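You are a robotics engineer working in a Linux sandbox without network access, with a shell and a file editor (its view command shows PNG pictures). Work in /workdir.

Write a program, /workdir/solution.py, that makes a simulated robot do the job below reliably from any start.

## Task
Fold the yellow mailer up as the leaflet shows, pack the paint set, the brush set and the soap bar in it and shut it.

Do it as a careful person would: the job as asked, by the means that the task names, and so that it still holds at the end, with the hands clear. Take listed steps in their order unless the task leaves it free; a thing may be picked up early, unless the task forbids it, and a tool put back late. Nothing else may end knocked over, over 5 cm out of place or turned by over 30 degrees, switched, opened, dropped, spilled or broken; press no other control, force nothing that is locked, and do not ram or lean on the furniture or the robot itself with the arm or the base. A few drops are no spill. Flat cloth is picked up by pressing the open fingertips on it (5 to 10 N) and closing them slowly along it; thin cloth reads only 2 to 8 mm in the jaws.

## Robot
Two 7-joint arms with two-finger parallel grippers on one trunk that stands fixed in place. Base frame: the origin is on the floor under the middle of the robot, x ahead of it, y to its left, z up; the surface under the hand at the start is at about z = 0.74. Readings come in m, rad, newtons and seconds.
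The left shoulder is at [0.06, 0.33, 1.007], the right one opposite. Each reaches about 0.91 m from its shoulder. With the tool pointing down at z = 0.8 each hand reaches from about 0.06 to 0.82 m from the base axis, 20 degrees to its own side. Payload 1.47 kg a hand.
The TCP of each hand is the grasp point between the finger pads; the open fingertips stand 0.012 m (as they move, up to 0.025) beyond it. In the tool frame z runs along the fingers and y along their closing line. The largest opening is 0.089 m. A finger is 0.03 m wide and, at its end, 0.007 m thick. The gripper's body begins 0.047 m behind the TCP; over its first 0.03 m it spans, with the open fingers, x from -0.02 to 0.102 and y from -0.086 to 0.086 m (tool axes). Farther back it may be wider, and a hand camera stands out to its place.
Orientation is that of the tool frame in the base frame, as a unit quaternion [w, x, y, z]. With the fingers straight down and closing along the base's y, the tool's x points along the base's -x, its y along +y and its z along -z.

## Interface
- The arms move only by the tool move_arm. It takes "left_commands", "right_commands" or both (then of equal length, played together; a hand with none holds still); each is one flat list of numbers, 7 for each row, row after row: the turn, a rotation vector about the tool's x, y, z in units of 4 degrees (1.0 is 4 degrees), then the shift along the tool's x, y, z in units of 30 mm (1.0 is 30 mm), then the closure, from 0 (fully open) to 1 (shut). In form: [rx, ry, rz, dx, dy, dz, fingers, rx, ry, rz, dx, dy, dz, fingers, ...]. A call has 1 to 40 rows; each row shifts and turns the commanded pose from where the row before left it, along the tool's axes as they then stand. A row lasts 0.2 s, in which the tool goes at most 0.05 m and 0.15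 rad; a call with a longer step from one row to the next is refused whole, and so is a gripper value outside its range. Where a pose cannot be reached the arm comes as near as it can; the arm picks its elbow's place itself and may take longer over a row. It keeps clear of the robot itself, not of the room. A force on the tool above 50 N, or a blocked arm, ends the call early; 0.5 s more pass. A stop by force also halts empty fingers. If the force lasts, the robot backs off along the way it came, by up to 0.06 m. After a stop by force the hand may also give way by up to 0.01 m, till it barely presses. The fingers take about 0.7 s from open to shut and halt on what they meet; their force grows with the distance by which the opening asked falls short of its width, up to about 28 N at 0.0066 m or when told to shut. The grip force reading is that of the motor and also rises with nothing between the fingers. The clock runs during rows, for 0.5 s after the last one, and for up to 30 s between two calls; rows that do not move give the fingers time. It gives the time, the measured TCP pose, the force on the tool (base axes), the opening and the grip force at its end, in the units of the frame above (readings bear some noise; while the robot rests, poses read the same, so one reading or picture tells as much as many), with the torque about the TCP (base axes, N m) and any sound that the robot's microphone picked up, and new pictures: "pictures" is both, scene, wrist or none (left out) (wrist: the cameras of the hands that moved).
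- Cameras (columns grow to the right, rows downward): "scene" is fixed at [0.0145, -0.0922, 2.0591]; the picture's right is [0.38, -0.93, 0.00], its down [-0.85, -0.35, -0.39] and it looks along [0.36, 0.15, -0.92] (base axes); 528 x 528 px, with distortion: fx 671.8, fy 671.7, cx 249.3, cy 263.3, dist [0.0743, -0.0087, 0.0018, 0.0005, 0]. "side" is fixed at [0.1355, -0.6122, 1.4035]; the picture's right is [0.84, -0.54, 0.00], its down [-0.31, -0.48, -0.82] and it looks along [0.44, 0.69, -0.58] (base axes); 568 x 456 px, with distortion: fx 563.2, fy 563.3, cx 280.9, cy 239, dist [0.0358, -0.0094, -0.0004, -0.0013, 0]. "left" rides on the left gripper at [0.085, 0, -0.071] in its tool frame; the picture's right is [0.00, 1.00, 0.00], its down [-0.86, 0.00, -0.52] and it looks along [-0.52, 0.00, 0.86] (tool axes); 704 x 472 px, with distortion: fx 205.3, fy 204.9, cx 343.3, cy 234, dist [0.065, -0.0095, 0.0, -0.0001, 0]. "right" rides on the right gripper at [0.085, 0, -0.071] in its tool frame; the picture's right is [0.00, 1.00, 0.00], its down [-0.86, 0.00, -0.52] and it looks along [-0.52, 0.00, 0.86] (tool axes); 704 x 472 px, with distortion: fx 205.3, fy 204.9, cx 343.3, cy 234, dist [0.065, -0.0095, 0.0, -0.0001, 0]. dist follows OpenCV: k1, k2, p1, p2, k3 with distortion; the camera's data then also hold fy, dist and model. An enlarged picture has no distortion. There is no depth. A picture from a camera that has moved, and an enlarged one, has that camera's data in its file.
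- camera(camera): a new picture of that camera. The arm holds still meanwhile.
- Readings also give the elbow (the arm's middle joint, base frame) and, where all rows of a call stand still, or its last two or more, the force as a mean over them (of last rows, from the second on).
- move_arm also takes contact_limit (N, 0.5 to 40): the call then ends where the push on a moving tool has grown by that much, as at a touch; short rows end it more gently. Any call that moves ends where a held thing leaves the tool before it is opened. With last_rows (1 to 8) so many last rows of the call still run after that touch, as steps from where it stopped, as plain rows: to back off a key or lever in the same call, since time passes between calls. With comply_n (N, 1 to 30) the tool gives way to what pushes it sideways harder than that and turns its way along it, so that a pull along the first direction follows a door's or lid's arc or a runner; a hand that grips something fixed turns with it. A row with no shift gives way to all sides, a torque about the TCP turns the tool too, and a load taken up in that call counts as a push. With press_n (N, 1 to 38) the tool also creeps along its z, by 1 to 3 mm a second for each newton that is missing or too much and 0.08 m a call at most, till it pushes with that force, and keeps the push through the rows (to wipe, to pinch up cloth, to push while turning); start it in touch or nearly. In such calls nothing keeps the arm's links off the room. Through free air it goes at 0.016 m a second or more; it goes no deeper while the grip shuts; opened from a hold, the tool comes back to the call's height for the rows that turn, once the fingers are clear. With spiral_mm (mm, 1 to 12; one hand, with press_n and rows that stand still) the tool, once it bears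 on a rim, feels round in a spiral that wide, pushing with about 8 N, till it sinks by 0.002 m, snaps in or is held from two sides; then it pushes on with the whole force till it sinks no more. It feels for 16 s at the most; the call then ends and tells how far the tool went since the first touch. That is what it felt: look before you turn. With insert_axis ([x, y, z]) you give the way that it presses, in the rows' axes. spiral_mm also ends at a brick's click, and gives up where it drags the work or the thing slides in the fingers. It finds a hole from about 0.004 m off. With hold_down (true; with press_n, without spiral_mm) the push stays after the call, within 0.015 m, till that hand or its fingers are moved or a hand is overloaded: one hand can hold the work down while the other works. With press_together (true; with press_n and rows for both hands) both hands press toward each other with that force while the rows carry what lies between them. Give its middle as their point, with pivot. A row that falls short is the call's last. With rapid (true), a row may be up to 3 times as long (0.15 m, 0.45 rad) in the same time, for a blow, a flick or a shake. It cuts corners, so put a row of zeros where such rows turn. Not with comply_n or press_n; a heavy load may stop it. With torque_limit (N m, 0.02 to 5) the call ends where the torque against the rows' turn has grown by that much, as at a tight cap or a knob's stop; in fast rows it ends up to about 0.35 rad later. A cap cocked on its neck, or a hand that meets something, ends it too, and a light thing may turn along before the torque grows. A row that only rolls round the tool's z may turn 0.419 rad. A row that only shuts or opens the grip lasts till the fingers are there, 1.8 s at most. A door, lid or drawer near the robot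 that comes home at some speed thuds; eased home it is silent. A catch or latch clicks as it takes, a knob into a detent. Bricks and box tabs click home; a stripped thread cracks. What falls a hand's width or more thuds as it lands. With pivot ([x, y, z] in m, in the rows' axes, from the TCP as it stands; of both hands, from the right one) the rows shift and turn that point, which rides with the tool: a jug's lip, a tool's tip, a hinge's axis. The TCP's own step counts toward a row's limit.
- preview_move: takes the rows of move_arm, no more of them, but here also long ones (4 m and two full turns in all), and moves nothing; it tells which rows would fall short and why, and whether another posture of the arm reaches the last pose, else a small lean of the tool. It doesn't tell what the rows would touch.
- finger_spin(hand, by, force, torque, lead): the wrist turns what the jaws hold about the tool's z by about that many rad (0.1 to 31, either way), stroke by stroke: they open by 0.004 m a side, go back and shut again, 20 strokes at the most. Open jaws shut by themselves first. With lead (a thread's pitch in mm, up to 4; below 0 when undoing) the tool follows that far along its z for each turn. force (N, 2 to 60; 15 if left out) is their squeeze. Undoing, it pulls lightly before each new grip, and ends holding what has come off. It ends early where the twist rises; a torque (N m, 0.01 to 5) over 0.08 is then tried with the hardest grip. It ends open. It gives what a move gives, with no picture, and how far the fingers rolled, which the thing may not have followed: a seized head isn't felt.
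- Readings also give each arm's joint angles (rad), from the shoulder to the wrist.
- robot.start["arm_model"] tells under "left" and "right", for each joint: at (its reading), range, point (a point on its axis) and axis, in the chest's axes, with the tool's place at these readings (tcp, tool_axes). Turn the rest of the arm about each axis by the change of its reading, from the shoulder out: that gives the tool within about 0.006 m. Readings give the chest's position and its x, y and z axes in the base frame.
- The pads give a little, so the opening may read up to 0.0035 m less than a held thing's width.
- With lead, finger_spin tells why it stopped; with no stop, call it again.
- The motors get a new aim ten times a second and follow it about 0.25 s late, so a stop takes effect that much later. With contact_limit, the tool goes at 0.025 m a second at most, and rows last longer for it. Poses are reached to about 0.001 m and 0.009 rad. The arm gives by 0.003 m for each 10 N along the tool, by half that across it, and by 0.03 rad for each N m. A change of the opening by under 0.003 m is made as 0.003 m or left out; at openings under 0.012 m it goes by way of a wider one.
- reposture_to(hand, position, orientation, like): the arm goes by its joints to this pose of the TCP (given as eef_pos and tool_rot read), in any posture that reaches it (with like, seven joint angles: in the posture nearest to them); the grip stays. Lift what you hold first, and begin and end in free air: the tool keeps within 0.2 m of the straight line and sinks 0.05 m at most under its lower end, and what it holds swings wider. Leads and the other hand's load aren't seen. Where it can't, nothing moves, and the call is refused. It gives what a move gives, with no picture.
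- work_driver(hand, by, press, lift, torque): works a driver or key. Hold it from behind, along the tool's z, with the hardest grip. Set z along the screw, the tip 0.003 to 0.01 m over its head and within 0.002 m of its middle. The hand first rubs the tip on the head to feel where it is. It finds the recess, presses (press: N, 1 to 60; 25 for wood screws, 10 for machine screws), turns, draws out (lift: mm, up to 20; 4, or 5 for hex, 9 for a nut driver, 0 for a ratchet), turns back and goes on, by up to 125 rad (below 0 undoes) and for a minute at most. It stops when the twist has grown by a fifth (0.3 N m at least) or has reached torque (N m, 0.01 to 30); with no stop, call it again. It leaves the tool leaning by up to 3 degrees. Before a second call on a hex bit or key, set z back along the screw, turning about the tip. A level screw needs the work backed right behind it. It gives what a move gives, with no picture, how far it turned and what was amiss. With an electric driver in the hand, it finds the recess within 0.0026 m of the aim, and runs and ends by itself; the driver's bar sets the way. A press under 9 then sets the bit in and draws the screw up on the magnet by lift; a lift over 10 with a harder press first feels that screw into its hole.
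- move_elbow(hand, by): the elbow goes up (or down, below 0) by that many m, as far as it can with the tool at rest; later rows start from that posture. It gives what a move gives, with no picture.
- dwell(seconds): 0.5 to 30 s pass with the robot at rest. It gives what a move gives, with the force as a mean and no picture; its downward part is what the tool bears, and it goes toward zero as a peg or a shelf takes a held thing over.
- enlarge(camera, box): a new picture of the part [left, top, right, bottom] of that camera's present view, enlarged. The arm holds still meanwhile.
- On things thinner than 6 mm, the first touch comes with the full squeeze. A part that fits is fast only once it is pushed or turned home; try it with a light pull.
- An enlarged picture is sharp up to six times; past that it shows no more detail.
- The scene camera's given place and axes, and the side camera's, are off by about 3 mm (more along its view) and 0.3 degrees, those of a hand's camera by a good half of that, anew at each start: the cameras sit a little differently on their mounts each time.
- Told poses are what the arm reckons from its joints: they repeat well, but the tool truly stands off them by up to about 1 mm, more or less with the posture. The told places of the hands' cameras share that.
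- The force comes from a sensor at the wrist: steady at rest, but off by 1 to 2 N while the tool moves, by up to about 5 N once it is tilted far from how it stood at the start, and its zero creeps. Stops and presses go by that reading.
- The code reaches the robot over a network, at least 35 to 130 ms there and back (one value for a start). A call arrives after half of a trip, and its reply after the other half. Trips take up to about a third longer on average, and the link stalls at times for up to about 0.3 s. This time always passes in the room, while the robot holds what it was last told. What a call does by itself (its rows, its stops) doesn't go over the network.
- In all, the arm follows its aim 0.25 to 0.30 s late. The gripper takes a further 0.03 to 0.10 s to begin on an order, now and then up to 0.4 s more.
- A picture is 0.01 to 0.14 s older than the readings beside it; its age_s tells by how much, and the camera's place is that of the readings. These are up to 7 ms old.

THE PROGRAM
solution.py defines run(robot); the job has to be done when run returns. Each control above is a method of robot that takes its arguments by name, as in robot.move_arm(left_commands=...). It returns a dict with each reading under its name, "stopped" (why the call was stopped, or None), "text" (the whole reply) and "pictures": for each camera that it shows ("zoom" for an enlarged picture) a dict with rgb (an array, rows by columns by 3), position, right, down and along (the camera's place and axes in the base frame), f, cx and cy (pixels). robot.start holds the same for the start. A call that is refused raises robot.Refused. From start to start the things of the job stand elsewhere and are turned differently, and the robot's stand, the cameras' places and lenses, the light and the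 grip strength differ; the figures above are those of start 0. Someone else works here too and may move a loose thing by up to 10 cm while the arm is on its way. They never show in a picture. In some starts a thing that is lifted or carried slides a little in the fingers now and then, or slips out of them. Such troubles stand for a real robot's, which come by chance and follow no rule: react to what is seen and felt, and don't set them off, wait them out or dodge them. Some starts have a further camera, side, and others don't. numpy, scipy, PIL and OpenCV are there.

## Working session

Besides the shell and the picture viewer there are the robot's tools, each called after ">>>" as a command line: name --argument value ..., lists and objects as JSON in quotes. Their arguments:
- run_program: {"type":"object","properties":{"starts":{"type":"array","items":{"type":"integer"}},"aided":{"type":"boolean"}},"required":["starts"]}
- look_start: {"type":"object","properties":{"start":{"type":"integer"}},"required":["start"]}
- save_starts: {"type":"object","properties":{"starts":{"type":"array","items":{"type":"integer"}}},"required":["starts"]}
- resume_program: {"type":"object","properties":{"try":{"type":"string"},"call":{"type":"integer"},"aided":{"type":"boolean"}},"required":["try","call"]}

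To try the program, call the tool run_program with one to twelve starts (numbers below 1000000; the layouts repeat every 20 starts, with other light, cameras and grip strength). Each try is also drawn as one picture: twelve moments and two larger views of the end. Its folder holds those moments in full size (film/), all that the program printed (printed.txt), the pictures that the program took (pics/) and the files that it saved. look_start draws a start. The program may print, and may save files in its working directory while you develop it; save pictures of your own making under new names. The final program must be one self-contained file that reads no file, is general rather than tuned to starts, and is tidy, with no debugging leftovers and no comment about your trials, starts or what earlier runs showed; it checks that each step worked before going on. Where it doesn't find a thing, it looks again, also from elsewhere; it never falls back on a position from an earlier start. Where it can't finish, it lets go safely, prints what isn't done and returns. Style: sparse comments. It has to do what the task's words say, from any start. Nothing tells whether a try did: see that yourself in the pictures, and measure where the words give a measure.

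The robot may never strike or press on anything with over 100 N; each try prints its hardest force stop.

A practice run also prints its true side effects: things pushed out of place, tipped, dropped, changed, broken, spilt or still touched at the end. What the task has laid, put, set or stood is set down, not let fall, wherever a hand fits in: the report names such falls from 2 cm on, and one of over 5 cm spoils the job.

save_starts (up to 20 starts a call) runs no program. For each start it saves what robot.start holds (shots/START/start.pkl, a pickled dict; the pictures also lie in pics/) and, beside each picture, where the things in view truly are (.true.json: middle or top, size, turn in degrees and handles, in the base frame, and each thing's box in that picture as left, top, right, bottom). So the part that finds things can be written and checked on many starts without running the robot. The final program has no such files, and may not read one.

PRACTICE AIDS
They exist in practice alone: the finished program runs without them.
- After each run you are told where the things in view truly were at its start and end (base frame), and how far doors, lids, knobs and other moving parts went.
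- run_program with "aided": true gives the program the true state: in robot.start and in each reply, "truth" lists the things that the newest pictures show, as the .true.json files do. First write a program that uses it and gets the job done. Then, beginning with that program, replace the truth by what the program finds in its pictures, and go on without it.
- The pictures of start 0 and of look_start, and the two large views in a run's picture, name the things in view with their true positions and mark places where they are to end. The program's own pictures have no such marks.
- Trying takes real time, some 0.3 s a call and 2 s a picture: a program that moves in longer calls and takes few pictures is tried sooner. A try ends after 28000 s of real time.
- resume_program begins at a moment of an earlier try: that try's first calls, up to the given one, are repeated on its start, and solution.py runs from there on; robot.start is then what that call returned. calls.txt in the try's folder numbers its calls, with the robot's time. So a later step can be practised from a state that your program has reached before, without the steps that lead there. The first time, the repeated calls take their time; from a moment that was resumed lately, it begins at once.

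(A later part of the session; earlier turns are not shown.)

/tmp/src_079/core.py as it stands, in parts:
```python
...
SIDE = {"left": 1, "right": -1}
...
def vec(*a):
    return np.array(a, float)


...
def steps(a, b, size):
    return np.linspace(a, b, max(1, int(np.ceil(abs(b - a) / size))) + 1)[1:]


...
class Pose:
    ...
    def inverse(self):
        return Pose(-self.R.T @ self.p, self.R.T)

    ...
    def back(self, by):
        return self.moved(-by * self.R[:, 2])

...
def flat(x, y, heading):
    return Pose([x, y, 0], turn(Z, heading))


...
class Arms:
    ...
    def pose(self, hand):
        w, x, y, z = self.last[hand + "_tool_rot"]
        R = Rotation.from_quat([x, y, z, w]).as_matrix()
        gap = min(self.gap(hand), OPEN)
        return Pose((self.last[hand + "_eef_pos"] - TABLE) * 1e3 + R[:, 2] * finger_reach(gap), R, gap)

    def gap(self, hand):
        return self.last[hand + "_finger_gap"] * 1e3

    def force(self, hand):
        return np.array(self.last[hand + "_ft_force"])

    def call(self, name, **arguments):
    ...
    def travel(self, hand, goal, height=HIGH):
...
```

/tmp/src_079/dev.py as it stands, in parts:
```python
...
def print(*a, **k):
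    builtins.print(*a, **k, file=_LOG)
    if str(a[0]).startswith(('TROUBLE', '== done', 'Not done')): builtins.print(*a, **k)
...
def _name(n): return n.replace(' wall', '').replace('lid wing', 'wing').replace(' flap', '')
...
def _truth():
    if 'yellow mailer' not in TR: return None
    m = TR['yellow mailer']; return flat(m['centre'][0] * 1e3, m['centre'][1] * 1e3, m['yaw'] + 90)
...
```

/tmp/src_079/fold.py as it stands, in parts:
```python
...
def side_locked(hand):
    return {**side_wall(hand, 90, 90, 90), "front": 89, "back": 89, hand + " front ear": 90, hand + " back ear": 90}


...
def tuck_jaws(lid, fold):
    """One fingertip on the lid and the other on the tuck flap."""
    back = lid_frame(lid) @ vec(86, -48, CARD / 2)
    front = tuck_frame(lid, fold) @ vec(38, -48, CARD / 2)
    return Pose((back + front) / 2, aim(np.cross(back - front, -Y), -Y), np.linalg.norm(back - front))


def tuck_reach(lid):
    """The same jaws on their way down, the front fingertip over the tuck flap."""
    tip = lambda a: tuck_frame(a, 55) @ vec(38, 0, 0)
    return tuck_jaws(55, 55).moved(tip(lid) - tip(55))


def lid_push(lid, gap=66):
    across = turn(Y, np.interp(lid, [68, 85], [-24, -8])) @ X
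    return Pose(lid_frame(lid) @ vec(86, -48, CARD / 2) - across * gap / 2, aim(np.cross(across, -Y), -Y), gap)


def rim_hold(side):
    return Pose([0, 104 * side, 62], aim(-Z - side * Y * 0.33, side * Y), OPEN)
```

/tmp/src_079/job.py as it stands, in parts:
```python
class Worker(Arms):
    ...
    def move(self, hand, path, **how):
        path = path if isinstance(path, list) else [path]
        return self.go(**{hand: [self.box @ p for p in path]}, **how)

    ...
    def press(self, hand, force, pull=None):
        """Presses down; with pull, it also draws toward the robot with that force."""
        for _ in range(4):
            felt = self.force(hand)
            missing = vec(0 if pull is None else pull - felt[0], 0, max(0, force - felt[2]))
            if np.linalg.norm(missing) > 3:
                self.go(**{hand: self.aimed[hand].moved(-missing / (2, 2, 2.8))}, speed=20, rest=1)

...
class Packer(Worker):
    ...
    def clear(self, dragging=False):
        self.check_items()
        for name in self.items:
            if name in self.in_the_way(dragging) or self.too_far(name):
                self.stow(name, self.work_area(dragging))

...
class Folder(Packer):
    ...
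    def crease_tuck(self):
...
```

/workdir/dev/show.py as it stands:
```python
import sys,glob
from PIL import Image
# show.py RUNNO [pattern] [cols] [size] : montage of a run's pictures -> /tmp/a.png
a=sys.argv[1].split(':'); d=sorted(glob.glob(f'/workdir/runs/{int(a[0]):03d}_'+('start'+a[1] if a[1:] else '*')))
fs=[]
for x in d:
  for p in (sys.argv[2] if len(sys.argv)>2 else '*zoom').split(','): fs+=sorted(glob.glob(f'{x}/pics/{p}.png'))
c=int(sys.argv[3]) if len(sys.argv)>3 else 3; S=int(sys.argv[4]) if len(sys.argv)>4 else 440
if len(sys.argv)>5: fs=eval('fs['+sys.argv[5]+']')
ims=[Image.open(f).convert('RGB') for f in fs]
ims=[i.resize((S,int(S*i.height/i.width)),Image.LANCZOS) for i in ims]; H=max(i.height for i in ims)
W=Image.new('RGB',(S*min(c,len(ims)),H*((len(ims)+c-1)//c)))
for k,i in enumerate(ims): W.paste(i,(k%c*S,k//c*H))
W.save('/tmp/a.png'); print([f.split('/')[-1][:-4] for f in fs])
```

```bash
cd /workdir; cat src/sight.py
```

```text
ITEMS = {"soap bar": (56, 40, 18), "paint set": (92, 52, 18), "brush set": (128, 30, 16)}
CAMERAS = ("scene", "left", "right")


def blank():
    """Each panel's parent and outline on the flat blank; the first edge is its crease."""
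    mirrored = lambda points, i, k: [(i * u, k * v) for u, v in points]
    whole = lambda half: mirrored(half[:1], 1, -1) + half + mirrored(half[:0:-1], 1, -1)
    panels = {
        "floor": (None, whole([(-61.5, 93), (61.5, 93)])),
        "front": ("floor", whole([(-61.5, 90.3), (-124.5, 90.3), (-124.5, 11), (-116.5, 8), (-113.5, 1)])),
        "back": ("floor", whole([(61.5, 90.3), (124.5, 90.3)])),
        "lid": ("back", whole([(124.5, 82.7), (244, 82.7)])),
        "tuck": ("lid", whole([(244, 77.2), (281, 77.2), (295, 71.3), (301, 57.2)])),
    }
    ear = [(65, 90.3), (122, 90.3), (120, 122), (106.5, 147), (65, 147)]
    wing = [(128, 82.7), (238, 82.7), (218.5, 135.5), (178, 135.5), (163, 126), (141, 107), (130.5, 92)]
    for hand, k in SIDE.items():
        panels[hand + " front ear"] = "front", mirrored(ear, -1, k)
        panels[hand + " back ear"] = "back", mirrored(ear, 1, k)
        panels[hand + " outer"] = "floor", mirrored([(-62.8, 93), (62.8, 93), (62.8, 156), (-62.8, 156)], 1, k)
        panels[hand + " top"] = hand + " outer", mirrored([(-60, 156), (60, 156), (60, 163), (-60, 163)], 1, k)
        panels[hand + " inner"] = hand + " top", mirrored([(-58.5, 163), (58.5, 163), (55.5, 225), (-55.5, 225)], 1, k)
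        panels[hand + " wing"] = "lid", mirrored(wing, 1, k)
    return {name: (parent, np.array([(u, v, 0) for u, v in outline])) for name, (parent, outline) in panels.items()}


class Mailer:
    """The hinged card as a model: where its rims are, and which of them stand against the background."""

    def __init__(self):
        self.panels = blank()
        self.chart = np.full((1000, 1000), -1, np.int16)
        rims = []
        for i, (_, outline) in enumerate(self.panels.values()):
            cv2.fillPoly(self.chart, [np.rint(outline[:, 1::-1] * 2 + (500, 300)).astype(np.int32)], i)
            for a, b in zip(outline, np.roll(outline, -1, 0)):
                count = int(np.linalg.norm(b - a) / 5) + 1
                rims += [(i, *(a + (b - a) * (j + 0.5) / count + Z * z), *unit(b - a)) for j in range(count) for z in (0, CARD)]
        rims = np.array(rims)
        self.owner, self.points, self.tangents = rims[:, 0].astype(int), rims[:, 1:4], rims[:, 4:]

    def frames(self, box, folds):
        frames = {None: box}
        for name, (parent, outline) in self.panels.items():
            along, off = unit(outline[1] - outline[0]), outline.mean(0) - outline[0]
            axis = np.cross(off - along * (off @ along), Z)
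            frames[name] = frames[parent] @ about(outline[0] + Z * CARD / 2, axis, folds.get(name, 0))
        return list(frames.values())[1:]

    def rims(self, frames):
        R, p = np.array([f.R for f in frames])[self.owner], np.array([f.p for f in frames])[self.owner]
        return np.einsum("nij,nj->ni", R, self.points) + p, np.einsum("nij,nj->ni", R, self.tangents)

    def faces(self, folds):
        """Points spread over the card, in the mailer's frame."""
        cells = self.chart[::56, 24::56]
        return np.vstack([frame @ np.pad(np.argwhere(cells == i) * 28.0 - (150, 238), ((0, 0), (0, 1)))
                          for i, frame in enumerate(self.frames(flat(0, 0, 0), folds))])

    def covers(self, frames, eye, points):
        hit = np.zeros(len(points), bool)
        for i, frame in enumerate(frames):
            start, ray = frame.inverse() @ eye, (points - eye) @ frame.R
            for z in (0, CARD):
                far = (z - start[2]) / (ray[:, 2] + 1e-9)
                cell = np.clip((start[:2] + ray[:, :2] * far[:, None]) * 2 + (300.5, 500.5), 0, 999).astype(int)
                hit |= (self.chart[cell[:, 0], cell[:, 1]] == i) & (far > 0)
        return hit

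    def skyline(self, frames, eye):
        """The rim points on the silhouette, each with its outward direction."""
        points, tangents = self.rims(frames)
        out = np.cross(tangents, points - eye)
        out /= np.linalg.norm(out, axis=1, keepdims=True) + 1e-9
        ahead, behind = (self.covers(frames, eye, points + out * k) for k in (0.9, -0.9))
        chosen = np.flatnonzero(ahead != behind)
        return chosen, np.where(ahead[chosen, None], -out[chosen], out[chosen])


def filled(mask):
    mask = cv2.morphologyEx(mask, cv2.MORPH_CLOSE, np.ones((3, 3)))
    return cv2.drawContours(mask, cv2.findContours(mask, cv2.RETR_EXTERNAL, cv2.CHAIN_APPROX_NONE)[0], -1, 1, -1)


class View:
    """A picture, sorted by colour, with its camera's place."""

    def __init__(self, name, picture):
        self.name, self.picture = name, picture
        self.drift = np.zeros(6)
        self.rgb = cv2.GaussianBlur(picture["rgb"].astype(np.float32), (0, 0), 0.7) + 8

    def sort(self, cloth):
        """Colours are judged against that of the table."""
        r, g, b = np.log(self.rgb / cloth).astype(np.float32).transpose(2, 0, 1)
        light = (r + g + b) / 3
        glare = self.rgb.min(2) > 250
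        self.table = (np.abs(b - r) < 0.17) & (np.abs(g - (r + b) / 2) < 0.07) & (light > -0.85) & ~glare
        self.card = (g - b > 0.5) & (r > g)
        self.marks = {"soap bar": (r - g > 0.4) & (g - b < 0.2), "paint set": b - r > 0.45, "brush set": (g - r > 0.1) & (g - b > 0.3)}
        self.label = (light > 0.05) & (r - b > 0.15) & ~self.card | glare
        # In the mailer's shade only the hues are left to go by.
        self.pale = (r - b > 0.2) & (g - b > 0.04) & (g - b < 0.5) & (r - g < 0.36) & (light > -0.9) | glare
        self.stripes = {**self.marks, "paint set": b - r > 0.27}
        marked = np.any(list(self.marks.values()), 0) | glare
        printed = (self.label | marked).astype(np.uint8)
        other = (~self.table & ~self.card).astype(np.uint8)
        sharp, blurred = filled(printed), filled(cv2.dilate(printed, np.ones((3, 3))) & other)
        strict = filled(printed & (marked | (r - b > 0.24)))
        self.things = (sharp, sharp), (sharp, sharp | other), (blurred, blurred | other), (strict, strict)
        solid = cv2.morphologyEx(((g - b > 0.85) & (r > g)).astype(np.uint8), cv2.MORPH_OPEN, np.ones((3, 3)))
        _, parts, stats, _ = cv2.connectedComponentsWithStats(solid)
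        solid = (solid > 0) & (stats[parts, 4] > 150)
        contours = cv2.findContours(self.card.astype(np.uint8), cv2.RETR_LIST, cv2.CHAIN_APPROX_NONE)[0]
        at = np.vstack([np.zeros((0, 1, 2), int), *contours])[::2, 0]
        soft = cv2.GaussianBlur(self.card.astype(np.float32), (0, 0), 1.5)
        out = -np.column_stack([cv2.Sobel(soft, -1, *d)[at[:, 1], at[:, 0]] for d in ((1, 0), (0, 1))])
        out /= np.linalg.norm(out, axis=1, keepdims=True) + 1e-9
        good = self.read(solid, at - 2.5 * out) & self.read(self.table, at + 3.5 * out) & self.read(self.table, at + 6 * out)
        self.edges, self.outward = (at + 0.15 * out)[good], out[good]

    @staticmethod
    def read(image, pixels):
        x, y = np.moveaxis(np.rint(pixels).astype(int), -1, 0)
        inside = (x >= 0) & (y >= 0) & (x < image.shape[1]) & (y < image.shape[0])
        return image[y * inside, x * inside] * inside.reshape(inside.shape + (1,) * (image.ndim - 2))

    def pose(self):
        axes = np.column_stack([self.picture[k] for k in ("right", "down", "along")])
        told = Pose((self.picture["position"] - TABLE) * 1e3, axes)
        return told @ Pose(self.drift[:3], Rotation.from_rotvec(np.radians(self.drift[3:])).as_matrix())

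    def project(self, points):
        x, y, z = np.moveaxis(self.pose().inverse() @ points, -1, 0)
        seen = z > np.hypot(x, y) / 2.1
        x, y = (c / np.where(seen, z, np.inf) for c in (x, y))
        k1, k2, p1, p2, _ = self.picture["dist"]
        rr = x * x + y * y
        bulge = 1 + k1 * rr + k2 * rr * rr
        column = self.picture["f"] * (x * bulge + 2 * p1 * x * y + p2 * (rr + 2 * x * x)) + self.picture["cx"]
        row = self.picture["fy"] * (y * bulge + 2 * p2 * x * y + p1 * (rr + 2 * y * y)) + self.picture["cy"]
        return np.where(seen[..., None], np.stack([column, row], -1), -1e4)

    def above(self, image, points):
        return self.read(image, self.project(points))


def grid(middle, reach, pitch):
    """Points of the table top; rows run along x and columns along y."""
    x, y = (np.arange(m - r, m + r, pitch) for m, r in zip(middle, reach))
    return np.stack([*np.meshgrid(x, y, indexing="ij"), np.zeros((len(x), len(y)))], -1)


class Sight:
    def __init__(self):
        self.mailer = Mailer()
        self.cloth = {}
        self.drift = np.zeros(18)
        self.trust = np.diag(1 / vec(3, 3, 6, 0.3, 0.3, 0.3, *[1.6, 1.6, 3, 0.17, 0.17, 0.17] * 2) ** 2)

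    def view(self, name, picture):
        view = View(name, picture)
        if name not in self.cloth:
            r, g, b = (colours := view.above(view.rgb, grid((600, 0), (200, 450), 6)).reshape(-1, 3)).T
            bluish = (b > 0.97 * r) & (g > 1.02 * r) & (g > 50)
            self.cloth[name] = np.median(colours[bluish], 0) if bluish.sum() > 300 else vec(112, 128, 138)
        view.sort(self.cloth[name])
        self.correct([view], self.drift)
        return view

    @staticmethod
    def correct(views, drift):
        for view in views:
            view.drift = drift.reshape(3, 6)[CAMERAS.index(view.name)]

    def fit(self, views, box, folds, loose, scales):
        """Fits place, loose folds and the cameras' mounts to the card's outline.

        Returns the share of the seen outline that the model explains, the result and the normal matrix."""
        names = list(loose)
        first = vec(*self.drift, *box.p[:2], box.heading, *(folds.get(n, 0) for n in names))
        prior = np.diag(1 / vec(*[np.inf] * 18, 150, 150, 40, *loose.values()) ** 2)
        prior[:18, :18] = self.trust
        state = first.copy()
        shape = lambda s: (flat(*s[18:21]), {**folds, **dict(zip(names, s[21:]))})
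        nudges = np.eye(len(state)) * 0.05
        for scale in scales:
            frames = self.mailer.frames(*shape(state))
            points = self.mailer.rims(frames)[0]
            shifts = [self.mailer.rims(self.mailer.frames(*shape(state + d)))[0] - points for d in nudges[18:]]
            normal, pull, misses = prior.copy(), prior @ (first - state), [np.zeros(0)]
            for view in views:
                self.correct([view], state[:18])
                camera = view.pose()
                chosen, out = self.mailer.skyline(frames, camera.p)
                at = view.project(points[chosen])
                across = view.project(points[chosen] + out) - at
                along = view.project(points[chosen] + np.cross(out, points[chosen] - camera.p) / 400) - at
                facing = along[:, ::-1] * (1, -1) / (np.linalg.norm(along, axis=1, keepdims=True) + 1e-9)
                zoom = (facing * across).sum(1)
                facing, zoom = facing * np.sign(zoom)[:, None], np.abs(zoom)
                seen = np.flatnonzero((zoom > 0.05) & (zoom < 20))
                if not len(seen) or not len(view.edges):
                    continue
                weight = (6 + 2 * scale) * np.median(zoom[seen])
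                j = seen[cKDTree(np.c_[at, facing * weight][seen]).query(np.c_[view.edges, view.outward * weight])[1]]
                miss = ((view.edges - at[j]) * facing[j]).sum(1) / zoom[j]
                apart = np.maximum(np.abs(miss), np.linalg.norm(view.edges - at[j], axis=1) / zoom[j] - 5)
                slopes = np.zeros((len(j), len(state)))
                slopes[:, 18:] = np.column_stack([(s[chosen[j]] * out[j]).sum(1) for s in shifts]) / 0.05
                k = 6 * CAMERAS.index(view.name)
                slopes[:, k:k + 3] = -out[j] @ camera.R
                slopes[:, k + 3:k + 6] = -np.radians(np.cross(points[chosen[j]] - camera.p, out[j]) @ camera.R)
                noise = np.hypot(0.6, 0.4 / zoom[j])
                share = 1 / (1 + (apart / (scale * noise)) ** 2) ** 2 / (scale * noise) ** 2 / np.maximum(zoom[j], 0.5) / 25
                normal += (slopes.T * share) @ slopes
                pull += (slopes.T * share) @ miss
                misses.append(apart / noise)
            state = state + np.linalg.solve(normal, pull)
        misses = np.concatenate(misses)
        return (misses < 3).sum() / (len(misses) + 10), shape(state), state[:18], normal

    def follow(self, views, box, options, loose):
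        """The mailer's place and folds, given where it last stood and the sets of folds it may have; None if nothing fits."""
        loose = {name: loose.get(name, 2) for name in self.mailer.panels if name != "floor"}
        best = (0,)
        for places in (lambda folds: [box] if box else [], lambda folds: self.guesses(views, folds)):
            for folds in options:
                for place in places(folds):
                    share, found, drift, normal = self.fit(views, place, folds, loose, (16, 8, 5, 3, 2, 1.5, 1.5))
                    faces = found[0] @ self.mailer.faces(found[1])
                    score = share - np.mean([view.above(view.table, faces) for view in views])
                    self.correct(views, self.drift)
                    best = max(best, (score, found, drift, normal), key=lambda fit: fit[0])
            self.share = best[0]
            if best[0] > 0.72:
                break
        if best[0] < 0.6:
            return None
        _, found, self.drift, normal = best
        self.trust = np.linalg.inv(np.linalg.inv(normal)[:18, :18])
        self.correct(views, self.drift)
        return found

    def guesses(self, views, folds):
        """The places at which the mailer would best cover the largest yellow patch."""
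        points = grid((550, 0), (420, 600), 6)
        votes = sum(v.above(v.card, points).astype(int) - v.above(v.table, points) for v in views)
        count, _, stats, middles = cv2.connectedComponentsWithStats((votes > 0).astype(np.uint8))
        if count < 2:
            return []
        column, row = middles[1 + stats[1:, 4].argmax()].astype(int)
        places = grid(points[row, column, :2], (150, 150), 15).reshape(-1, 3)
        marks = self.mailer.faces(folds)
        best = []
        for heading in range(-180, 180, 12):
            spread = places[:, None] + flat(0, 0, heading) @ marks
            score = sum(v.above(v.card.astype(np.int8) - v.table, spread).sum(1) for v in views)
            best.append((score.max(), *places[score.argmax(), :2], heading))
        return [flat(*place[1:]) for place in sorted(best)[-4:]]

    @staticmethod
    def item(views, name, around=(600, 0), reach=(450, 750), floor=0):
        """An item's place, from the patch that its bottom and its printed top both cover in a picture."""
        length, width, height = ITEMS[name]
        points, best = grid(around, reach, 1.5), (9, None)
        # The paint set's label bears a little pink, too.
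        least = 0.11 if name == "soap bar" else 0.04
        for view in views:
            low, high = (view.project(points + Z * z) for z in (floor, floor + height))
            label, marked = view.read(view.label, high), view.read(view.marks[name], high) | view.read(view.marks[name], low)
            for top, whole in view.things:
                patch = cv2.morphologyEx(view.read(whole, low) & view.read(top, high), cv2.MORPH_OPEN, np.ones((3, 3)))
                _, parts, stats, _ = cv2.connectedComponentsWithStats(patch)
                share = lambda mask: np.bincount(parts[mask], minlength=len(stats)) / np.maximum(stats[:, 4], 1)
                area = stats[:, 4] * 1.5 ** 2 / (length * width)
                for i in np.flatnonzero((area > 0.55) & (area < 1.5) & (share(marked) > least) & (share(label) > 0.3)):
                    middle, sides, angle = cv2.minAreaRect(points[parts == i][:, :2].astype(np.float32))
                    misfit = np.abs(np.sort(sides) + 1.5 - (width, length)).max()
                    place = flat(*middle, angle + 90 * (sides[0] < sides[1]))
                    ring = place @ [((length / 2 + 25) * cos(a), (width / 2 + 25) * sin(a), floor) for a in range(0, 360, 15)]
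                    if misfit < best[0] and view.above(view.table | view.card, ring).mean() > 0.35:
                        best = misfit, place
        return best[1]

    @staticmethod
    def piled(views, name, around, others):
        """The place of an item that lies on or against others, from the stripe and the label on its top."""
        length, width, height = ITEMS[name]
        places = grid(around[:2], (105, 105), 3).reshape(-1, 3) + Z * around[2]
        for other, below in others.items():
            places[(2 * np.abs(below.inverse() @ places) < ITEMS[other])[:, :2].all(1), 2] = below.p[2] + ITEMS[other][2]
        rows = [[(u * length, v * width, height) for u in np.linspace(-0.46, 0.46, 8)] for v in (0.41, 0.2, -0.3)]
        scores = []
        for heading in range(0, 360, 5):
            stripe, *label = (places[:, None] + flat(0, 0, heading) @ row for row in rows)
            scores.append(sum((v.above(v.stripes[name], stripe).mean(1) * v.above(v.pale, np.hstack(label)).mean(1)) ** 2 for v in views))
        if np.max(scores) < 0.25:
            return None
        turns, spots = np.nonzero(scores > 0.85 * np.max(scores))
        return Pose(np.median(places[spots], 0), turn(Z, bearing((cos(5 * turns).sum(), sin(5 * turns).sum()))))

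    @staticmethod
    def front_edge(views):
        points = grid((400, 0), (300, 450), 2)
        bare = np.any([v.above(v.table, points) for v in views], 0)
        covered = np.any([v.above(v.card, points) for v in views], 0)
        share = bare.sum(1) / np.maximum((bare | ~covered).sum(1), 1)
        rise = np.convolve(share, np.repeat([1, -1], 12), "valid")
        return points[rise.argmax() + 12, 0, 0] if rise.max() > 4 else None
```

```bash
cd /workdir; ls runs/079_start67/pics | awk -F_ '{print $1}' | uniq | tr '\n' ' '; echo; sed -n 355,400p runs/079_start67/calls.txt; ls runs/079_start67/film
```

```text
000 006 007 008 011 029 030 031 036 037 038 040 041 042 044 045 046 053 054 055 062 063 064 082 083 084 107 108 109 111 112 113 133 134 135 137 138 139 158 159 160 162 163 164 176 177 178 215 216 217 219 220 221 232 233 234 265 266 267 269 277 278 279 290 291 292 294 302 303 304 313 314 315 317 325 326 327 337 338 339 342 343 344 358 359 360 362 363 364 392 393 394 397 398 399 401 402 403 417 418 419 431 432 433 436 437 438 440 441 442 456 457 458 470 471 472 475 476 477 479 480 481 495 496 497 508 509 510 513 514 515 517 518 519 533 534 535 546 547 548 551 552 553 555 556 557 571 572 573 584 585 586 589 590 591 593 594 595 609 610 611 622 623 624 
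355 765.1 s move_arm
356 766.1 s move_arm
357 769.8 s move_arm
358 769.9 s camera
359 770.0 s camera
360 770.1 s camera
361 772.0 s move_arm
362 774.1 s move_arm
363 774.1 s camera
364 774.2 s camera
365 774.4 s camera
366 779.0 s move_arm
367 779.0 s camera
368 779.2 s camera
369 779.3 s camera
370 780.4 s move_arm
371 782.2 s move_arm
372 783.5 s move_arm
373 784.5 s move_arm
374 785.5 s move_arm
375 786.5 s move_arm
376 791.8 s move_arm
377 793.6 s move_arm
378 795.2 s move_arm
379 798.6 s move_arm
380 800.1 s move_arm
381 801.3 s move_arm
382 805.7 s move_arm
383 805.8 s camera
384 805.9 s camera
385 806.0 s camera
386 812.6 s move_arm
387 815.2 s move_arm
388 817.6 s move_arm
389 819.3 s move_arm
390 822.6 s move_arm
391 843.2 s dwell
392 844.2 s move_arm
393 850.8 s move_arm
394 851.8 s move_arm
395 854.7 s move_arm
396 854.8 s camera
397 854.9 s camera
398 855.0 s camera
399 857.1 s move_arm
400 858.3 s move_arm
00_0s.png
01_75s.png
02_234s.png
03_375s.png
04_580s.png
05_757s.png
06_863s.png
07_947s.png
08_1031s.png
09_1109s.png
10_1193s.png
11_1278s.png
```

View /workdir/runs/079_start67/film.png

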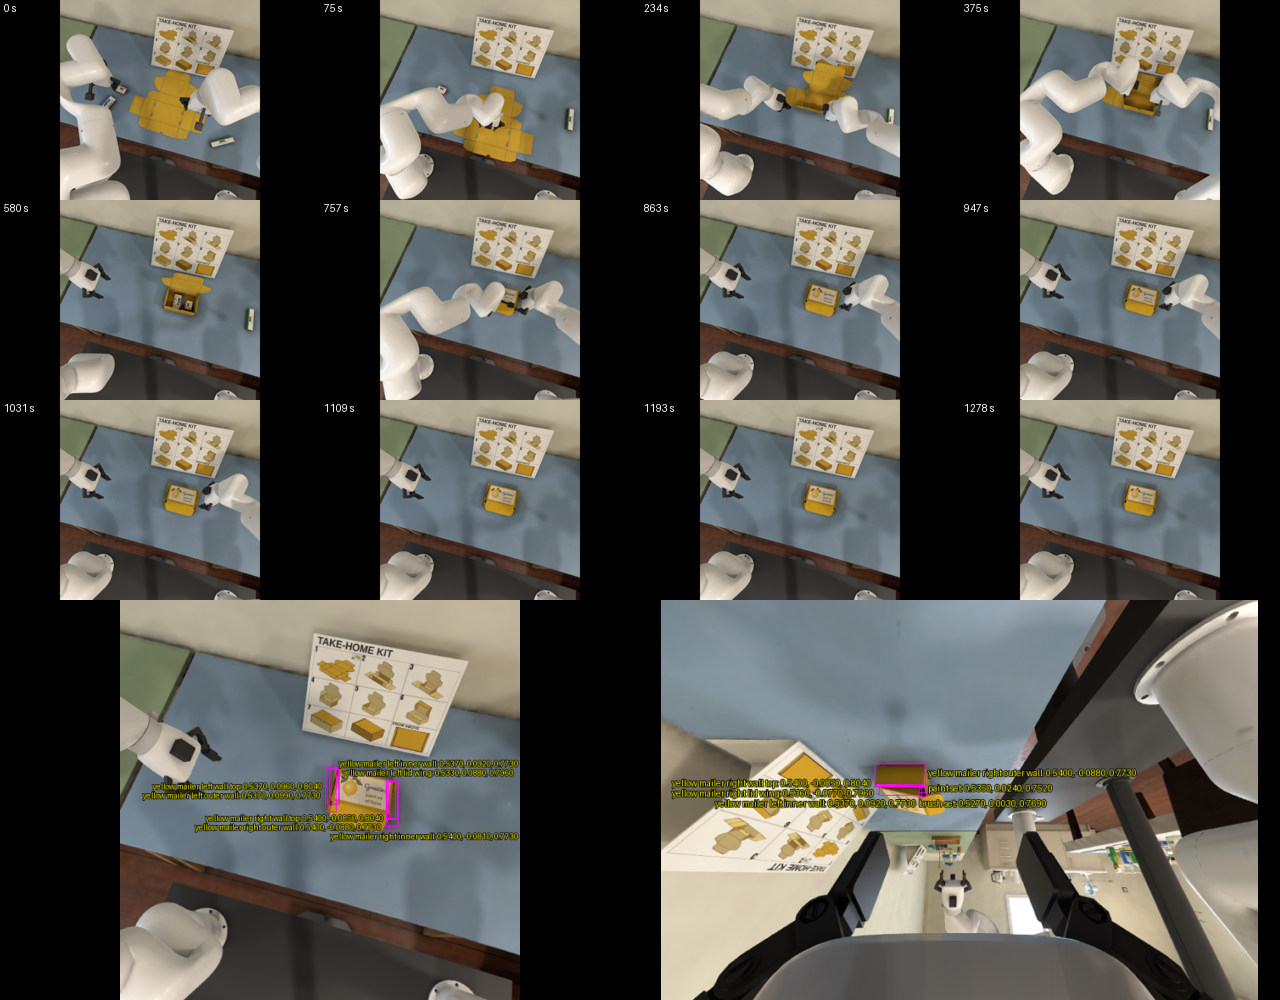

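```bash
cd /workdir; python3 dev/show.py 79:67 '358_left,360_right,359_left,364_right,393_left,394_right,403_right,418_left,419_right,432_left' 3 520; python3 - <<'E'
import json
for n in ('364_right','393_left','403_right','419_right'):
    print(n, json.load(open(f'/workdir/runs/079_start67/pics/{n}.json')))
E
sed -n 325,356p runs/079_start67/calls.txt | tr '\n' ';'
```

```text
['360_right', '359_left', '364_right', '393_left', '394_right', '403_right', '418_left', '419_right', '432_left']
364_right {'position': [0.5265, -0.2208, 0.8831], 'right': [-1.0, -0.0028, 0.0007], 'down': [-0.0012, 0.6492, 0.7606], 'along': [-0.0026, 0.7606, -0.6492], 'f': 205.3, 'cx': 343.3, 'cy': 234.0, 'fy': 204.9, 'dist': [0.065, -0.0095, 0.0, -0.0001, 0], 'model': 'radial', 'age_s': 0.035}
393_left {'position': [0.3995, 0.487, 1.0241], 'right': [1.0, -0.0005, 0.0012], 'down': [-0.0013, -0.4055, 0.9142], 'along': [-0.0001, -0.9142, -0.4055], 'f': 205.3, 'cx': 343.3, 'cy': 234.0, 'fy': 204.9, 'dist': [0.065, -0.0095, 0.0, -0.0001, 0], 'model': 'radial', 'age_s': 0.041}
403_right {'position': [0.5344, -0.2194, 0.8834], 'right': [-0.9993, 0.0395, 0.0027], 'down': [0.0278, 0.6514, 0.7582], 'along': [0.0281, 0.7577, -0.652], 'f': 205.3, 'cx': 343.3, 'cy': 234.0, 'fy': 204.9, 'dist': [0.065, -0.0095, 0.0, -0.0001, 0], 'model': 'radial', 'age_s': 0.038}
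419_right {'position': [0.5312, -0.2096, 0.853], 'right': [-0.999, 0.0436, -0.0092], 'down': [0.021, 0.6424, 0.7661], 'along': [0.0393, 0.7651, -0.6427], 'f': 205.3, 'cx': 343.3, 'cy': 234.0, 'fy': 204.9, 'dist': [0.065, -0.0095, 0.0, -0.0001, 0], 'model': 'radial', 'age_s': 0.022}
325 678.3 s reposture_to;326 678.3 s camera;327 678.5 s camera;328 678.6 s camera;329 681.7 s move_arm;330 681.8 s camera;331 681.9 s camera;332 682.0 s camera;333 683.1 s move_arm;334 685.0 s move_arm;335 686.2 s move_arm;336 687.2 s move_arm;337 688.2 s move_arm;338 689.3 s move_arm;339 692.1 s move_arm;340 693.5 s move_arm;341 695.2 s move_arm;342 700.3 s move_arm;343 712.9 s dwell;344 715.5 s move_arm;345 716.7 s move_arm;346 718.0 s move_arm;347 723.6 s move_arm;348 726.8 s move_arm;349 729.2 s move_arm;350 731.0 s move_arm;351 734.8 s move_arm;352 755.4 s dwell;353 757.0 s move_arm;354 757.9 s move_arm;355 765.1 s move_arm;356 766.1 s move_arm;
```

View /tmp/a.png

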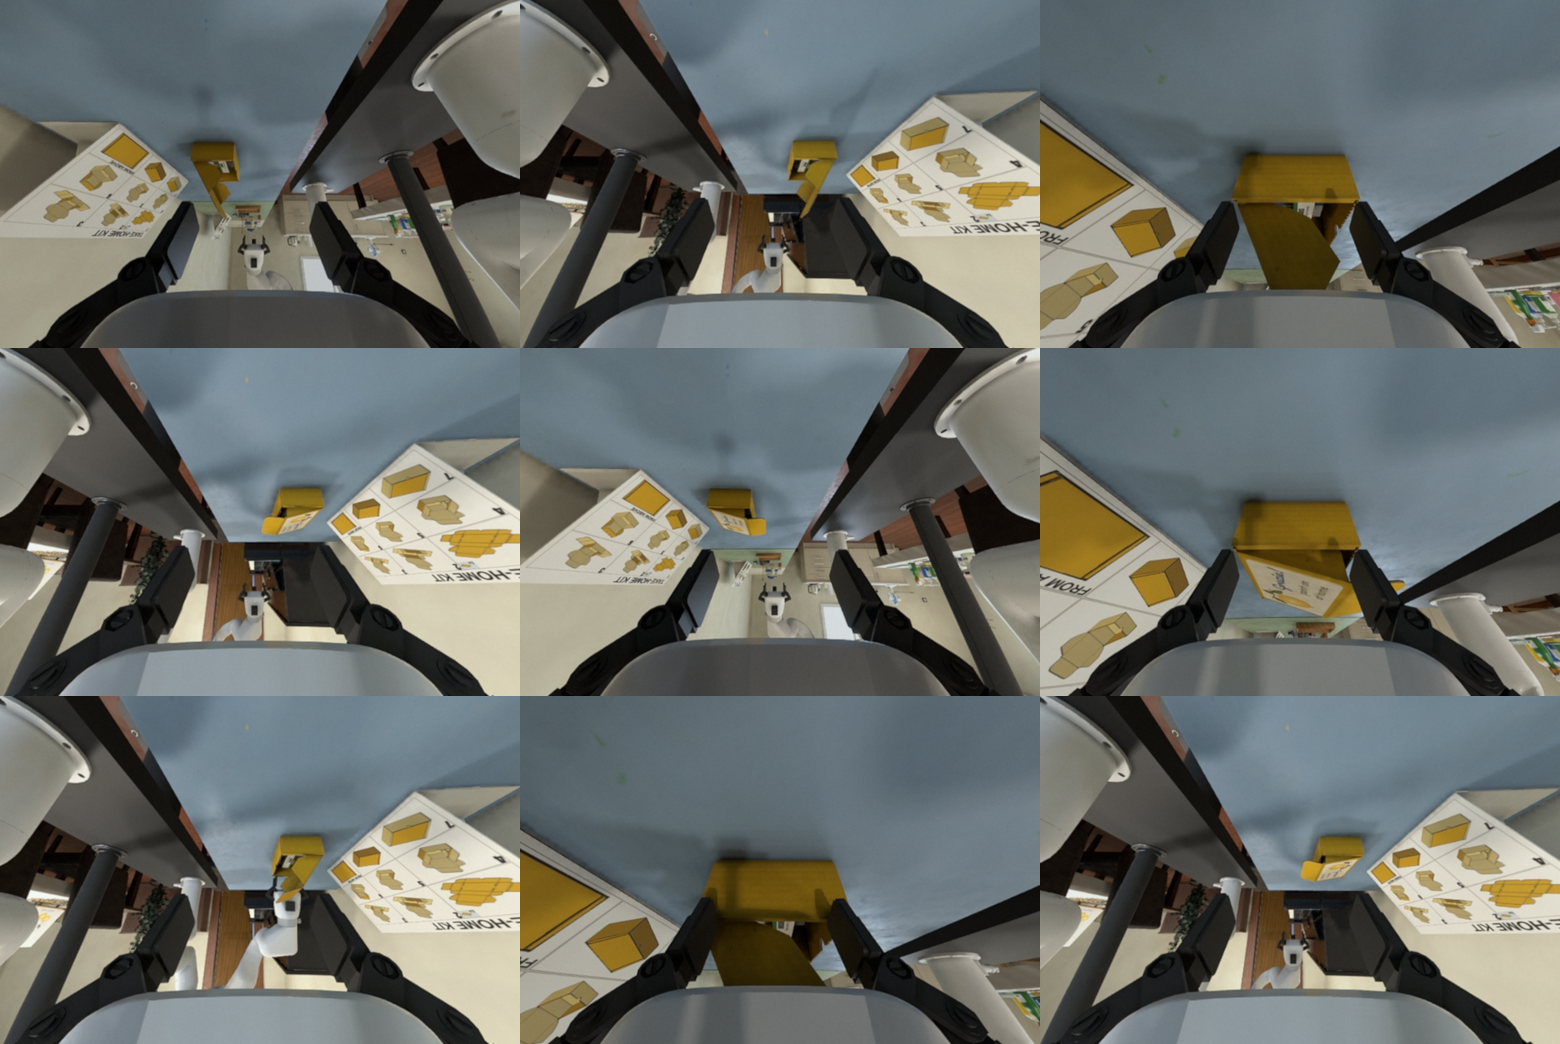

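```bash
cd /workdir
cat > /tmp/built.py <<'E'
def built(A, **more):
    for h in SIDE: A.folds.update(side_locked(h))
    A.folds.update(more); A.items, A.packed = {}, {}
def peek(A, tag, *hands):
    NOW.clear(); A.call('camera', camera='scene')
    for h in hands: A.call('camera', camera=h)
    t = _truth(); N = {_name(n): a for n, a in NOW.items()}
    print('  ', tag, f'#{NC[0]}', *[f"{h[0]} {(A.box.inverse() @ A.pose(h)).p} g{A.gap(h):.1f} F{A.force(h)}" for h in SIDE], t and vec(*t.p[:2], t.heading), *[f'{k}:{N[k]:.1f}' for k in ('lid', 'tuck', 'back', 'front', 'left wing', 'right wing') if k in N])
E
(cat /tmp/built.py; cat <<'E'
def trial(A):
    built(A, lid=32, **{'left wing': 86, 'right wing': 86})
    b = A.pose('right') @ rim_hold(-1).back(30).inverse(); A.box = flat(*b.p[:2], b.heading); print('box', b.p, b.heading)
    P = lambda tag: peek(A, tag, 'left', 'right')
    P('start'); A.folds['lid'] = NOW.get('lid', 32); print(NOW)
    A.move("right", rim_hold(-1), speed=25); P('rim')
    A.press("right", 20, 2); P('pressed')
    A.crease_tuck(); P('creased')
    A.travel("left", A.box @ tuck_reach(15)); P('over')
    A.move("left", [tuck_reach(a) for a in steps(15, 55, 8)], speed=60); P('down')
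    for a, b in ((55, 80), (80, 100), (100, 122)):
        A.move("left", [tuck_jaws(55, x) for x in steps(a, b, 8)], speed=40); P(f'tuck{b}')
    for a, b in ((55, 60), (60, 64), (64, 68)):
        A.move("left", [tuck_jaws(x, 122) for x in steps(a, b, 3)], speed=30); P(f'lid{b}')
    A.move("left", [lid_push(68, 44)], speed=30); P('open44')
    A.move("left", [lid_push(a) for a in np.linspace(68, 93, 6)], speed=30, rest=1); P('shut')
E
) | ./mk
```

```text
(no output)
```

>>> resume_program --try "079_start67" --call 333 --aided true

```text
start 67: the program ran to its end; ended at 736 s after 65 calls; force stops 0; side effects: kit box lid is still touched; kit box right side is still touched; kit box right roll is still touched; picture: runs/080_start67/film.png
truly, at the start (base frame, m): yellow mailer middle [0.434, 0.061, 0.741], turned -92.0 degrees; paint set middle [0.402, 0.424, 0.749], turned -21.0 degrees; yellow mailer inside top [0.438, 0.061, 0.743], turned -92.0 degrees; brush set middle [0.354, -0.272, 0.748], turned -60.0 degrees; soap bar middle [0.509, 0.372, 0.749], turned -100.0 degrees; yellow mailer right outer wall middle [0.428, -0.064, 0.741], turned to 0.0 degrees (shut 90.0, open 0.0); yellow mailer right front ear middle [0.337, -0.052, 0.741], turned to -0.0 degrees (shut 90.0, open 0.0); yellow mailer right wall top middle [0.427, -0.098, 0.741], turned to 0.0 degrees (shut 90.0, open 0.0); yellow mailer right inner wall middle [0.426, -0.133, 0.741], turned to 0.0 degrees (shut 90.0, open 0.0); yellow mailer left inner wall middle [0.442, 0.255, 0.741], turned to 0.0 degrees (shut 90.0, open 0.0); yellow mailer left wall top middle [0.44, 0.221, 0.741], turned to 0.0 degrees (shut 90.0, open 0.0); yellow mailer front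 wall middle [0.341, 0.065, 0.741], turned to 0.0 degrees (shut 90.0, open 0.0); yellow mailer right back ear middle [0.52, -0.06, 0.741], turned to 0.0 degrees (shut 90.0, open 0.0); yellow mailer left outer wall middle [0.439, 0.186, 0.741], turned to 0.0 degrees (shut 90.0, open 0.0); yellow mailer left front ear middle [0.347, 0.182, 0.741], turned to -0.0 degrees (shut 90.0, open 0.0); yellow mailer back wall middle [0.527, 0.057, 0.741], turned to -0.0 degrees (shut 90.0, open 0.0)
truly, at the end (base frame, m): yellow mailer middle [0.525, -0.002, 0.741], turned -90.0 degrees; paint set middle [0.524, 0.017, 0.752], turned -180.0 degrees; brush set middle [0.513, -0.002, 0.769], turned -90.0 degrees; soap bar middle [0.517, -0.051, 0.752], turned 0.0 degrees; yellow mailer right wall top middle [0.525, -0.092, 0.804], turned to 94.9 degrees (shut 90.0, open 0.0); yellow mailer right lid wing middle [0.524, -0.084, 0.78], turned to 87.9 degrees (shut 90.0, open 0.0); yellow mailer right outer wall middle [0.525, -0.095, 0.773], turned to 89.6 degrees (shut 90.0, open 0.0); yellow mailer right inner wall middle [0.525, -0.089, 0.773], turned to 85.5 degrees (shut 90.0, open 0.0); yellow mailer right front ear middle [0.49, -0.092, 0.772], turned to 89.6 degrees (shut 90.0, open 0.0); yellow mailer right back ear middle [0.558, -0.092, 0.771], turned to 89.6 degrees (shut 90.0, open 0.0); yellow mailer tuck flap middle [0.466, -0.002, 0.775], turned to 90.0 degrees (shut 90.0, open 0.0); yellow mailer front wall middle [0.463, -0.002, 0.773], turned to 89.2 degrees (shut 90.0, open 0.0); yellow mailer left front ear middle [0.49, 0.088, 0.772], turned to 89.5 degrees (shut 90.0, open 0.0); yellow mailer left wall top middle [0.524, 0.089, 0.804], turned to 92.4 degrees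 (shut 90.0, open 0.0); yellow mailer lid middle [0.525, -0.002, 0.804], turned to 89.6 degrees (shut 90.0, open 0.0); yellow mailer left lid wing middle [0.524, 0.081, 0.78], turned to 89.0 degrees (shut 90.0, open 0.0)
truly, parts that move: yellow mailer right outer wall turns from 90 (shut) to 0 (open) degrees: 0 at the start, 0 to 92.3 on the way, 89.6 at the end; yellow mailer right front ear turns from 90 (shut) to 0 (open) degrees: -0 at the start, -0.2 to 150.3 on the way, 89.6 at the end; yellow mailer right wall top turns from 90 (shut) to 0 (open) degrees: 0 at the start, 0 to 99.1 on the way, 94.9 at the end; yellow mailer right inner wall turns from 90 (shut) to 0 (open) degrees: 0 at the start, 0 to 110.6 on the way, 85.5 at the end; yellow mailer left inner wall turns from 90 (shut) to 0 (open) degrees: 0 at the start, 0 to 109.1 on the way, 86.9 at the end; yellow mailer left wall top turns from 90 (shut) to 0 (open) degrees: 0 at the start, -0.1 to 98.3 on the way, 92.4 at the end; yellow mailer front wall turns from 90 (shut) to 0 (open) degrees: 0 at the start, 0 to 133.9 on the way, 89.2 at the end; yellow mailer right back ear turns from 90 (shut) to 0 (open) degrees: 0 at the start, -1.2 to 152.1 on the way, 89.6 at the end
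```

```bash
cd /workdir; cat runs/080_start67/log.txt
```

```text
box [525.6   0.2   0.2] 0.2940581784591536
   start #3 l [-123.7  370.5  265. ] g88.9 F[ 0.1 -0.1  0. ] r [  -0.3 -113.6   90.5] g88.9 F[-0.3 -0.5  0.2] [524.  -2.   0.] lid:33.8 tuck:0.0 back:91.2 front:89.5 left wing:86.0 right wing:86.0
{'right lid wing': 86.0, 'right wall top': 92.8, 'right outer wall': 89.6, 'right inner wall': 86.6, 'right back ear': 89.6, 'right front ear': 89.5, 'lid': 33.8, 'tuck flap': 0.0, 'back wall': 91.2, 'front wall': 89.5, 'left lid wing': 86.0}
   rim #7 l [-123.8  370.5  265.1] g88.9 F[ 0.1 -0.2  0.1] r [  -0.8 -104.6   62.9] g88.9 F[-0.9 -0.7  2.1] [524.  -2.   0.] lid:33.7 tuck:0.0 back:91.2 front:89.5 left wing:86.0 right wing:86.0
 #10 t683 r [ 525.3 -103.8   62.2] e[ 4.4 -0.1 11.3] a0.7 F[-1.4 -2.3 17.8] g89.3 
 #11 t684 r [ 525.  -103.8   62. ] e[ 5.7 -0.1 11.9] a0.9 F[ 0.7 -2.8 18.4] g89.3 
   pressed #14 l [-123.9  370.5  265.2] g88.9 F[ 0.1 -0.2  0.1] r [  -1.1 -104.    62. ] g89.3 F[ 0.7 -2.8 18.4] [524.  -2.   0.] lid:33.7 tuck:0.0 back:91.1 front:89.5 left wing:86.0 right wing:86.0
   creased #25 l [-37.5 119.5 167.6] g30.0 F[0.1 0.1 0.2] r [  -1.7 -104.2   61.8] g89.7 F[-0.4 -2.8 18.7] [524.  -2.   0.] lid:32.5 back:90.2 front:89.5 left wing:85.2 right wing:85.3
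   over #29 l [ 25.8  47.9 193.1] g65.1 F[-0.2 -0.1  0.5] r [  -1.8 -104.2   61.7] g89.7 F[ 0.1 -2.8 18.1] [524.  -2.   0.] lid:31.0 tuck:51.2 back:90.2 front:89.5 left wing:84.3 right wing:84.3
   down #33 l [-40.8  47.4 120.3] g64.7 F[ 0.2 -0.1  2. ] r [  -1.8 -104.1   61.7] g89.7 F[-0.4 -2.5 18.6] [524.  -2.   0.] lid:52.8 tuck:56.9 left wing:88.1 right wing:87.9
   tuck80 #37 l [-37.6  47.4 112.9] g55.4 F[-1.3 -0.3  1.5] r [  -1.8 -104.1   61.7] g89.7 F[-0.3 -2.5 18.4] [524.  -2.   0.] lid:54.4 tuck:77.1 front:89.5 left wing:88.1 right wing:87.9
   tuck100 #41 l [-32.2  47.6 109.1] g49.1 F[-2.5 -0.3  2.3] r [  -1.8 -104.1   61.7] g89.7 F[ 0.  -2.4 18.1] [524.  -2.   0.] lid:54.8 tuck:96.4 left wing:88.1 right wing:87.9
   tuck122 #45 l [-25.9  46.8 107.1] g37.8 F[-2.6  0.2  2. ] r [  -1.8 -104.1   61.7] g89.7 F[-0.1 -2.4 18.2] [525.  -2.   0.] lid:54.6 tuck:118.0 left wing:88.1 right wing:87.9
   lid60 #49 l [-28.1  46.7 100. ] g37.1 F[-2.  -1.   2.9] r [  -1.8 -104.1   61.7] g89.7 F[-0.2 -2.4 18.2] [525.  -2.   0.] lid:58.1 tuck:119.8 front:89.5 left wing:88.2 right wing:87.9
   lid64 #53 l [-30.7  47.   93.6] g37.4 F[-1.9 -0.6  3. ] r [  -1.8 -104.1   61.7] g89.7 F[-0.1 -2.4 18. ] [525.  -2.   0.] lid:62.2 tuck:119.5 front:89.5 left wing:88.3 right wing:87.9
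   lid68 #57 l [-32.3  47.   87. ] g37.4 F[-2.2 -0.6  2.7] r [  -1.8 -104.1   61.7] g89.7 F[-0.3 -2.3 18.3] [525.  -2.   0.] lid:66.2 tuck:119.7 front:89.5 left wing:88.4 right wing:87.9
   open44 #61 l [-38.   47.7  90.8] g45.2 F[0.4 0.5 1.2] r [  -1.8 -104.    61.7] g89.7 F[-0.6 -2.5 18.3] [525.  -2.   0.] lid:65.6 tuck:103.1 front:89.5 left wing:88.4 right wing:87.9
   shut #65 l [-57.5  46.9  59.8] g66.3 F[-0.6  0.1  3.4] r [  -1.8 -104.    61.7] g89.7 F[-0.2 -2.2 18.3] [525.  -2.   0.] lid:89.6 tuck:90.0 front:89.2 left wing:89.0 right wing:87.9
```

```bash
cd /workdir; (cat /tmp/built.py; cat <<'E'
def trial(A):
    built(A, lid=32, **{'left wing': 86, 'right wing': 86})
    b = A.pose('right') @ rim_hold(-1).back(30).inverse(); A.box = flat(*b.p[:2], b.heading); print('box', b.p, b.heading)
    P = lambda tag: peek(A, tag, 'left', 'right')
    A.folds['lid'] = 33.8; VERB[0] = True
    A.move("right", rim_hold(-1), speed=25)
    A.press("right", 20, 2)
    A.crease_tuck()
    A.travel("left", A.box @ tuck_reach(15))
    A.move("left", [tuck_reach(a) for a in steps(15, 55, 8)], speed=60)
    A.move("left", [tuck_jaws(55, a) for a in steps(55, 122, 8)], speed=40)
    A.move("left", [tuck_jaws(a, 122) for a in steps(55, 68, 3)], speed=30); P('lid68')
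    A.move("left", [lid_push(68, 44)] + [lid_push(a) for a in np.linspace(68, 93, 6)], speed=30, rest=1); P('shut')
E
) | ./mk
```

```text
(no output)
```

>>> resume_program --try "079_start67" --call 333 --aided true

```text
start 67: the program ran to its end; ended at 728 s after 24 calls; force stops 0; side effects: kit box lid is still touched; kit box right side is still touched; kit box right roll is still touched; picture: runs/081_start67/film.png
truly, at the start (base frame, m): yellow mailer middle [0.434, 0.061, 0.741], turned -92.0 degrees; paint set middle [0.402, 0.424, 0.749], turned -21.0 degrees; yellow mailer inside top [0.438, 0.061, 0.743], turned -92.0 degrees; brush set middle [0.354, -0.272, 0.748], turned -60.0 degrees; soap bar middle [0.509, 0.372, 0.749], turned -100.0 degrees; yellow mailer right outer wall middle [0.428, -0.064, 0.741], turned to 0.0 degrees (shut 90.0, open 0.0); yellow mailer right front ear middle [0.337, -0.052, 0.741], turned to -0.0 degrees (shut 90.0, open 0.0); yellow mailer right wall top middle [0.427, -0.098, 0.741], turned to 0.0 degrees (shut 90.0, open 0.0); yellow mailer right inner wall middle [0.426, -0.133, 0.741], turned to 0.0 degrees (shut 90.0, open 0.0); yellow mailer left inner wall middle [0.442, 0.255, 0.741], turned to 0.0 degrees (shut 90.0, open 0.0); yellow mailer left wall top middle [0.44, 0.221, 0.741], turned to 0.0 degrees (shut 90.0, open 0.0); yellow mailer front wall middle [0.341, 0.065, 0.741], turned to 0.0 degrees (shut 90.0, open 0.0); yellow mailer right back ear middle [0.52, -0.06, 0.741], turned to 0.0 degrees (shut 90.0, open 0.0); yellow mailer left outer wall middle [0.439, 0.186, 0.741], turned to 0.0 degrees (shut 90.0, open 0.0); yellow mailer left front ear middle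 [0.347, 0.182, 0.741], turned to -0.0 degrees (shut 90.0, open 0.0); yellow mailer back wall middle [0.527, 0.057, 0.741], turned to -0.0 degrees (shut 90.0, open 0.0)
truly, at the end (base frame, m): yellow mailer right wall top middle [0.525, -0.092, 0.804], turned to 94.9 degrees (shut 90.0, open 0.0); yellow mailer right lid wing middle [0.525, -0.084, 0.779], turned to 87.9 degrees (shut 90.0, open 0.0); yellow mailer right outer wall middle [0.525, -0.095, 0.773], turned to 89.7 degrees (shut 90.0, open 0.0); yellow mailer right inner wall middle [0.525, -0.089, 0.773], turned to 85.5 degrees (shut 90.0, open 0.0); yellow mailer front wall middle [0.463, -0.002, 0.773], turned to 89.2 degrees (shut 90.0, open 0.0); yellow mailer tuck flap middle [0.466, -0.002, 0.772], turned to 88.5 degrees (shut 90.0, open 0.0); yellow mailer left front ear middle [0.49, 0.088, 0.772], turned to 89.5 degrees (shut 90.0, open 0.0); yellow mailer left wall top middle [0.524, 0.089, 0.804], turned to 94.9 degrees (shut 90.0, open 0.0); yellow mailer lid middle [0.525, -0.002, 0.802], turned to 91.1 degrees (shut 90.0, open 0.0); yellow mailer left lid wing middle [0.525, 0.081, 0.779], turned to 88.0 degrees (shut 90.0, open 0.0); yellow mailer left inner wall middle [0.524, 0.085, 0.773], turned to 85.5 degrees (shut 90.0, open 0.0); yellow mailer left outer wall middle [0.524, 0.092, 0.773], turned to 89.6 degrees (shut 90.0, open 0.0); yellow mailer back wall middle [0.585, -0.001, 0.773], turned to 91.1 degrees (shut 90.0, open 0.0); mailer leaflet middle [0.833, 0.034, 0.873], turned -89.0 degrees
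truly, parts that move: yellow mailer right outer wall turns from 90 (shut) to 0 (open) degrees: 0 at the start, 0 to 90 on the way, 89.7 at the end; yellow mailer right front ear turns from 90 (shut) to 0 (open) degrees: -0 at the start, -0 to -0 on the way, -0 at the end; yellow mailer right wall top turns from 90 (shut) to 0 (open) degrees: 0 at the start, 0 to 94.9 on the way, 94.9 at the end; yellow mailer right inner wall turns from 90 (shut) to 0 (open) degrees: 0 at the start, 0 to 86.6 on the way, 85.5 at the end; yellow mailer left inner wall turns from 90 (shut) to 0 (open) degrees: 0 at the start, 0 to 86.9 on the way, 85.5 at the end; yellow mailer left wall top turns from 90 (shut) to 0 (open) degrees: 0 at the start, 0 to 94.9 on the way, 94.9 at the end; yellow mailer front wall turns from 90 (shut) to 0 (open) degrees: 0 at the start, 0 to 89.5 on the way, 89.2 at the end; yellow mailer right back ear turns from 90 (shut) to 0 (open) degrees: 0 at the start, 0 to 0 on the way, 0 at the end
```

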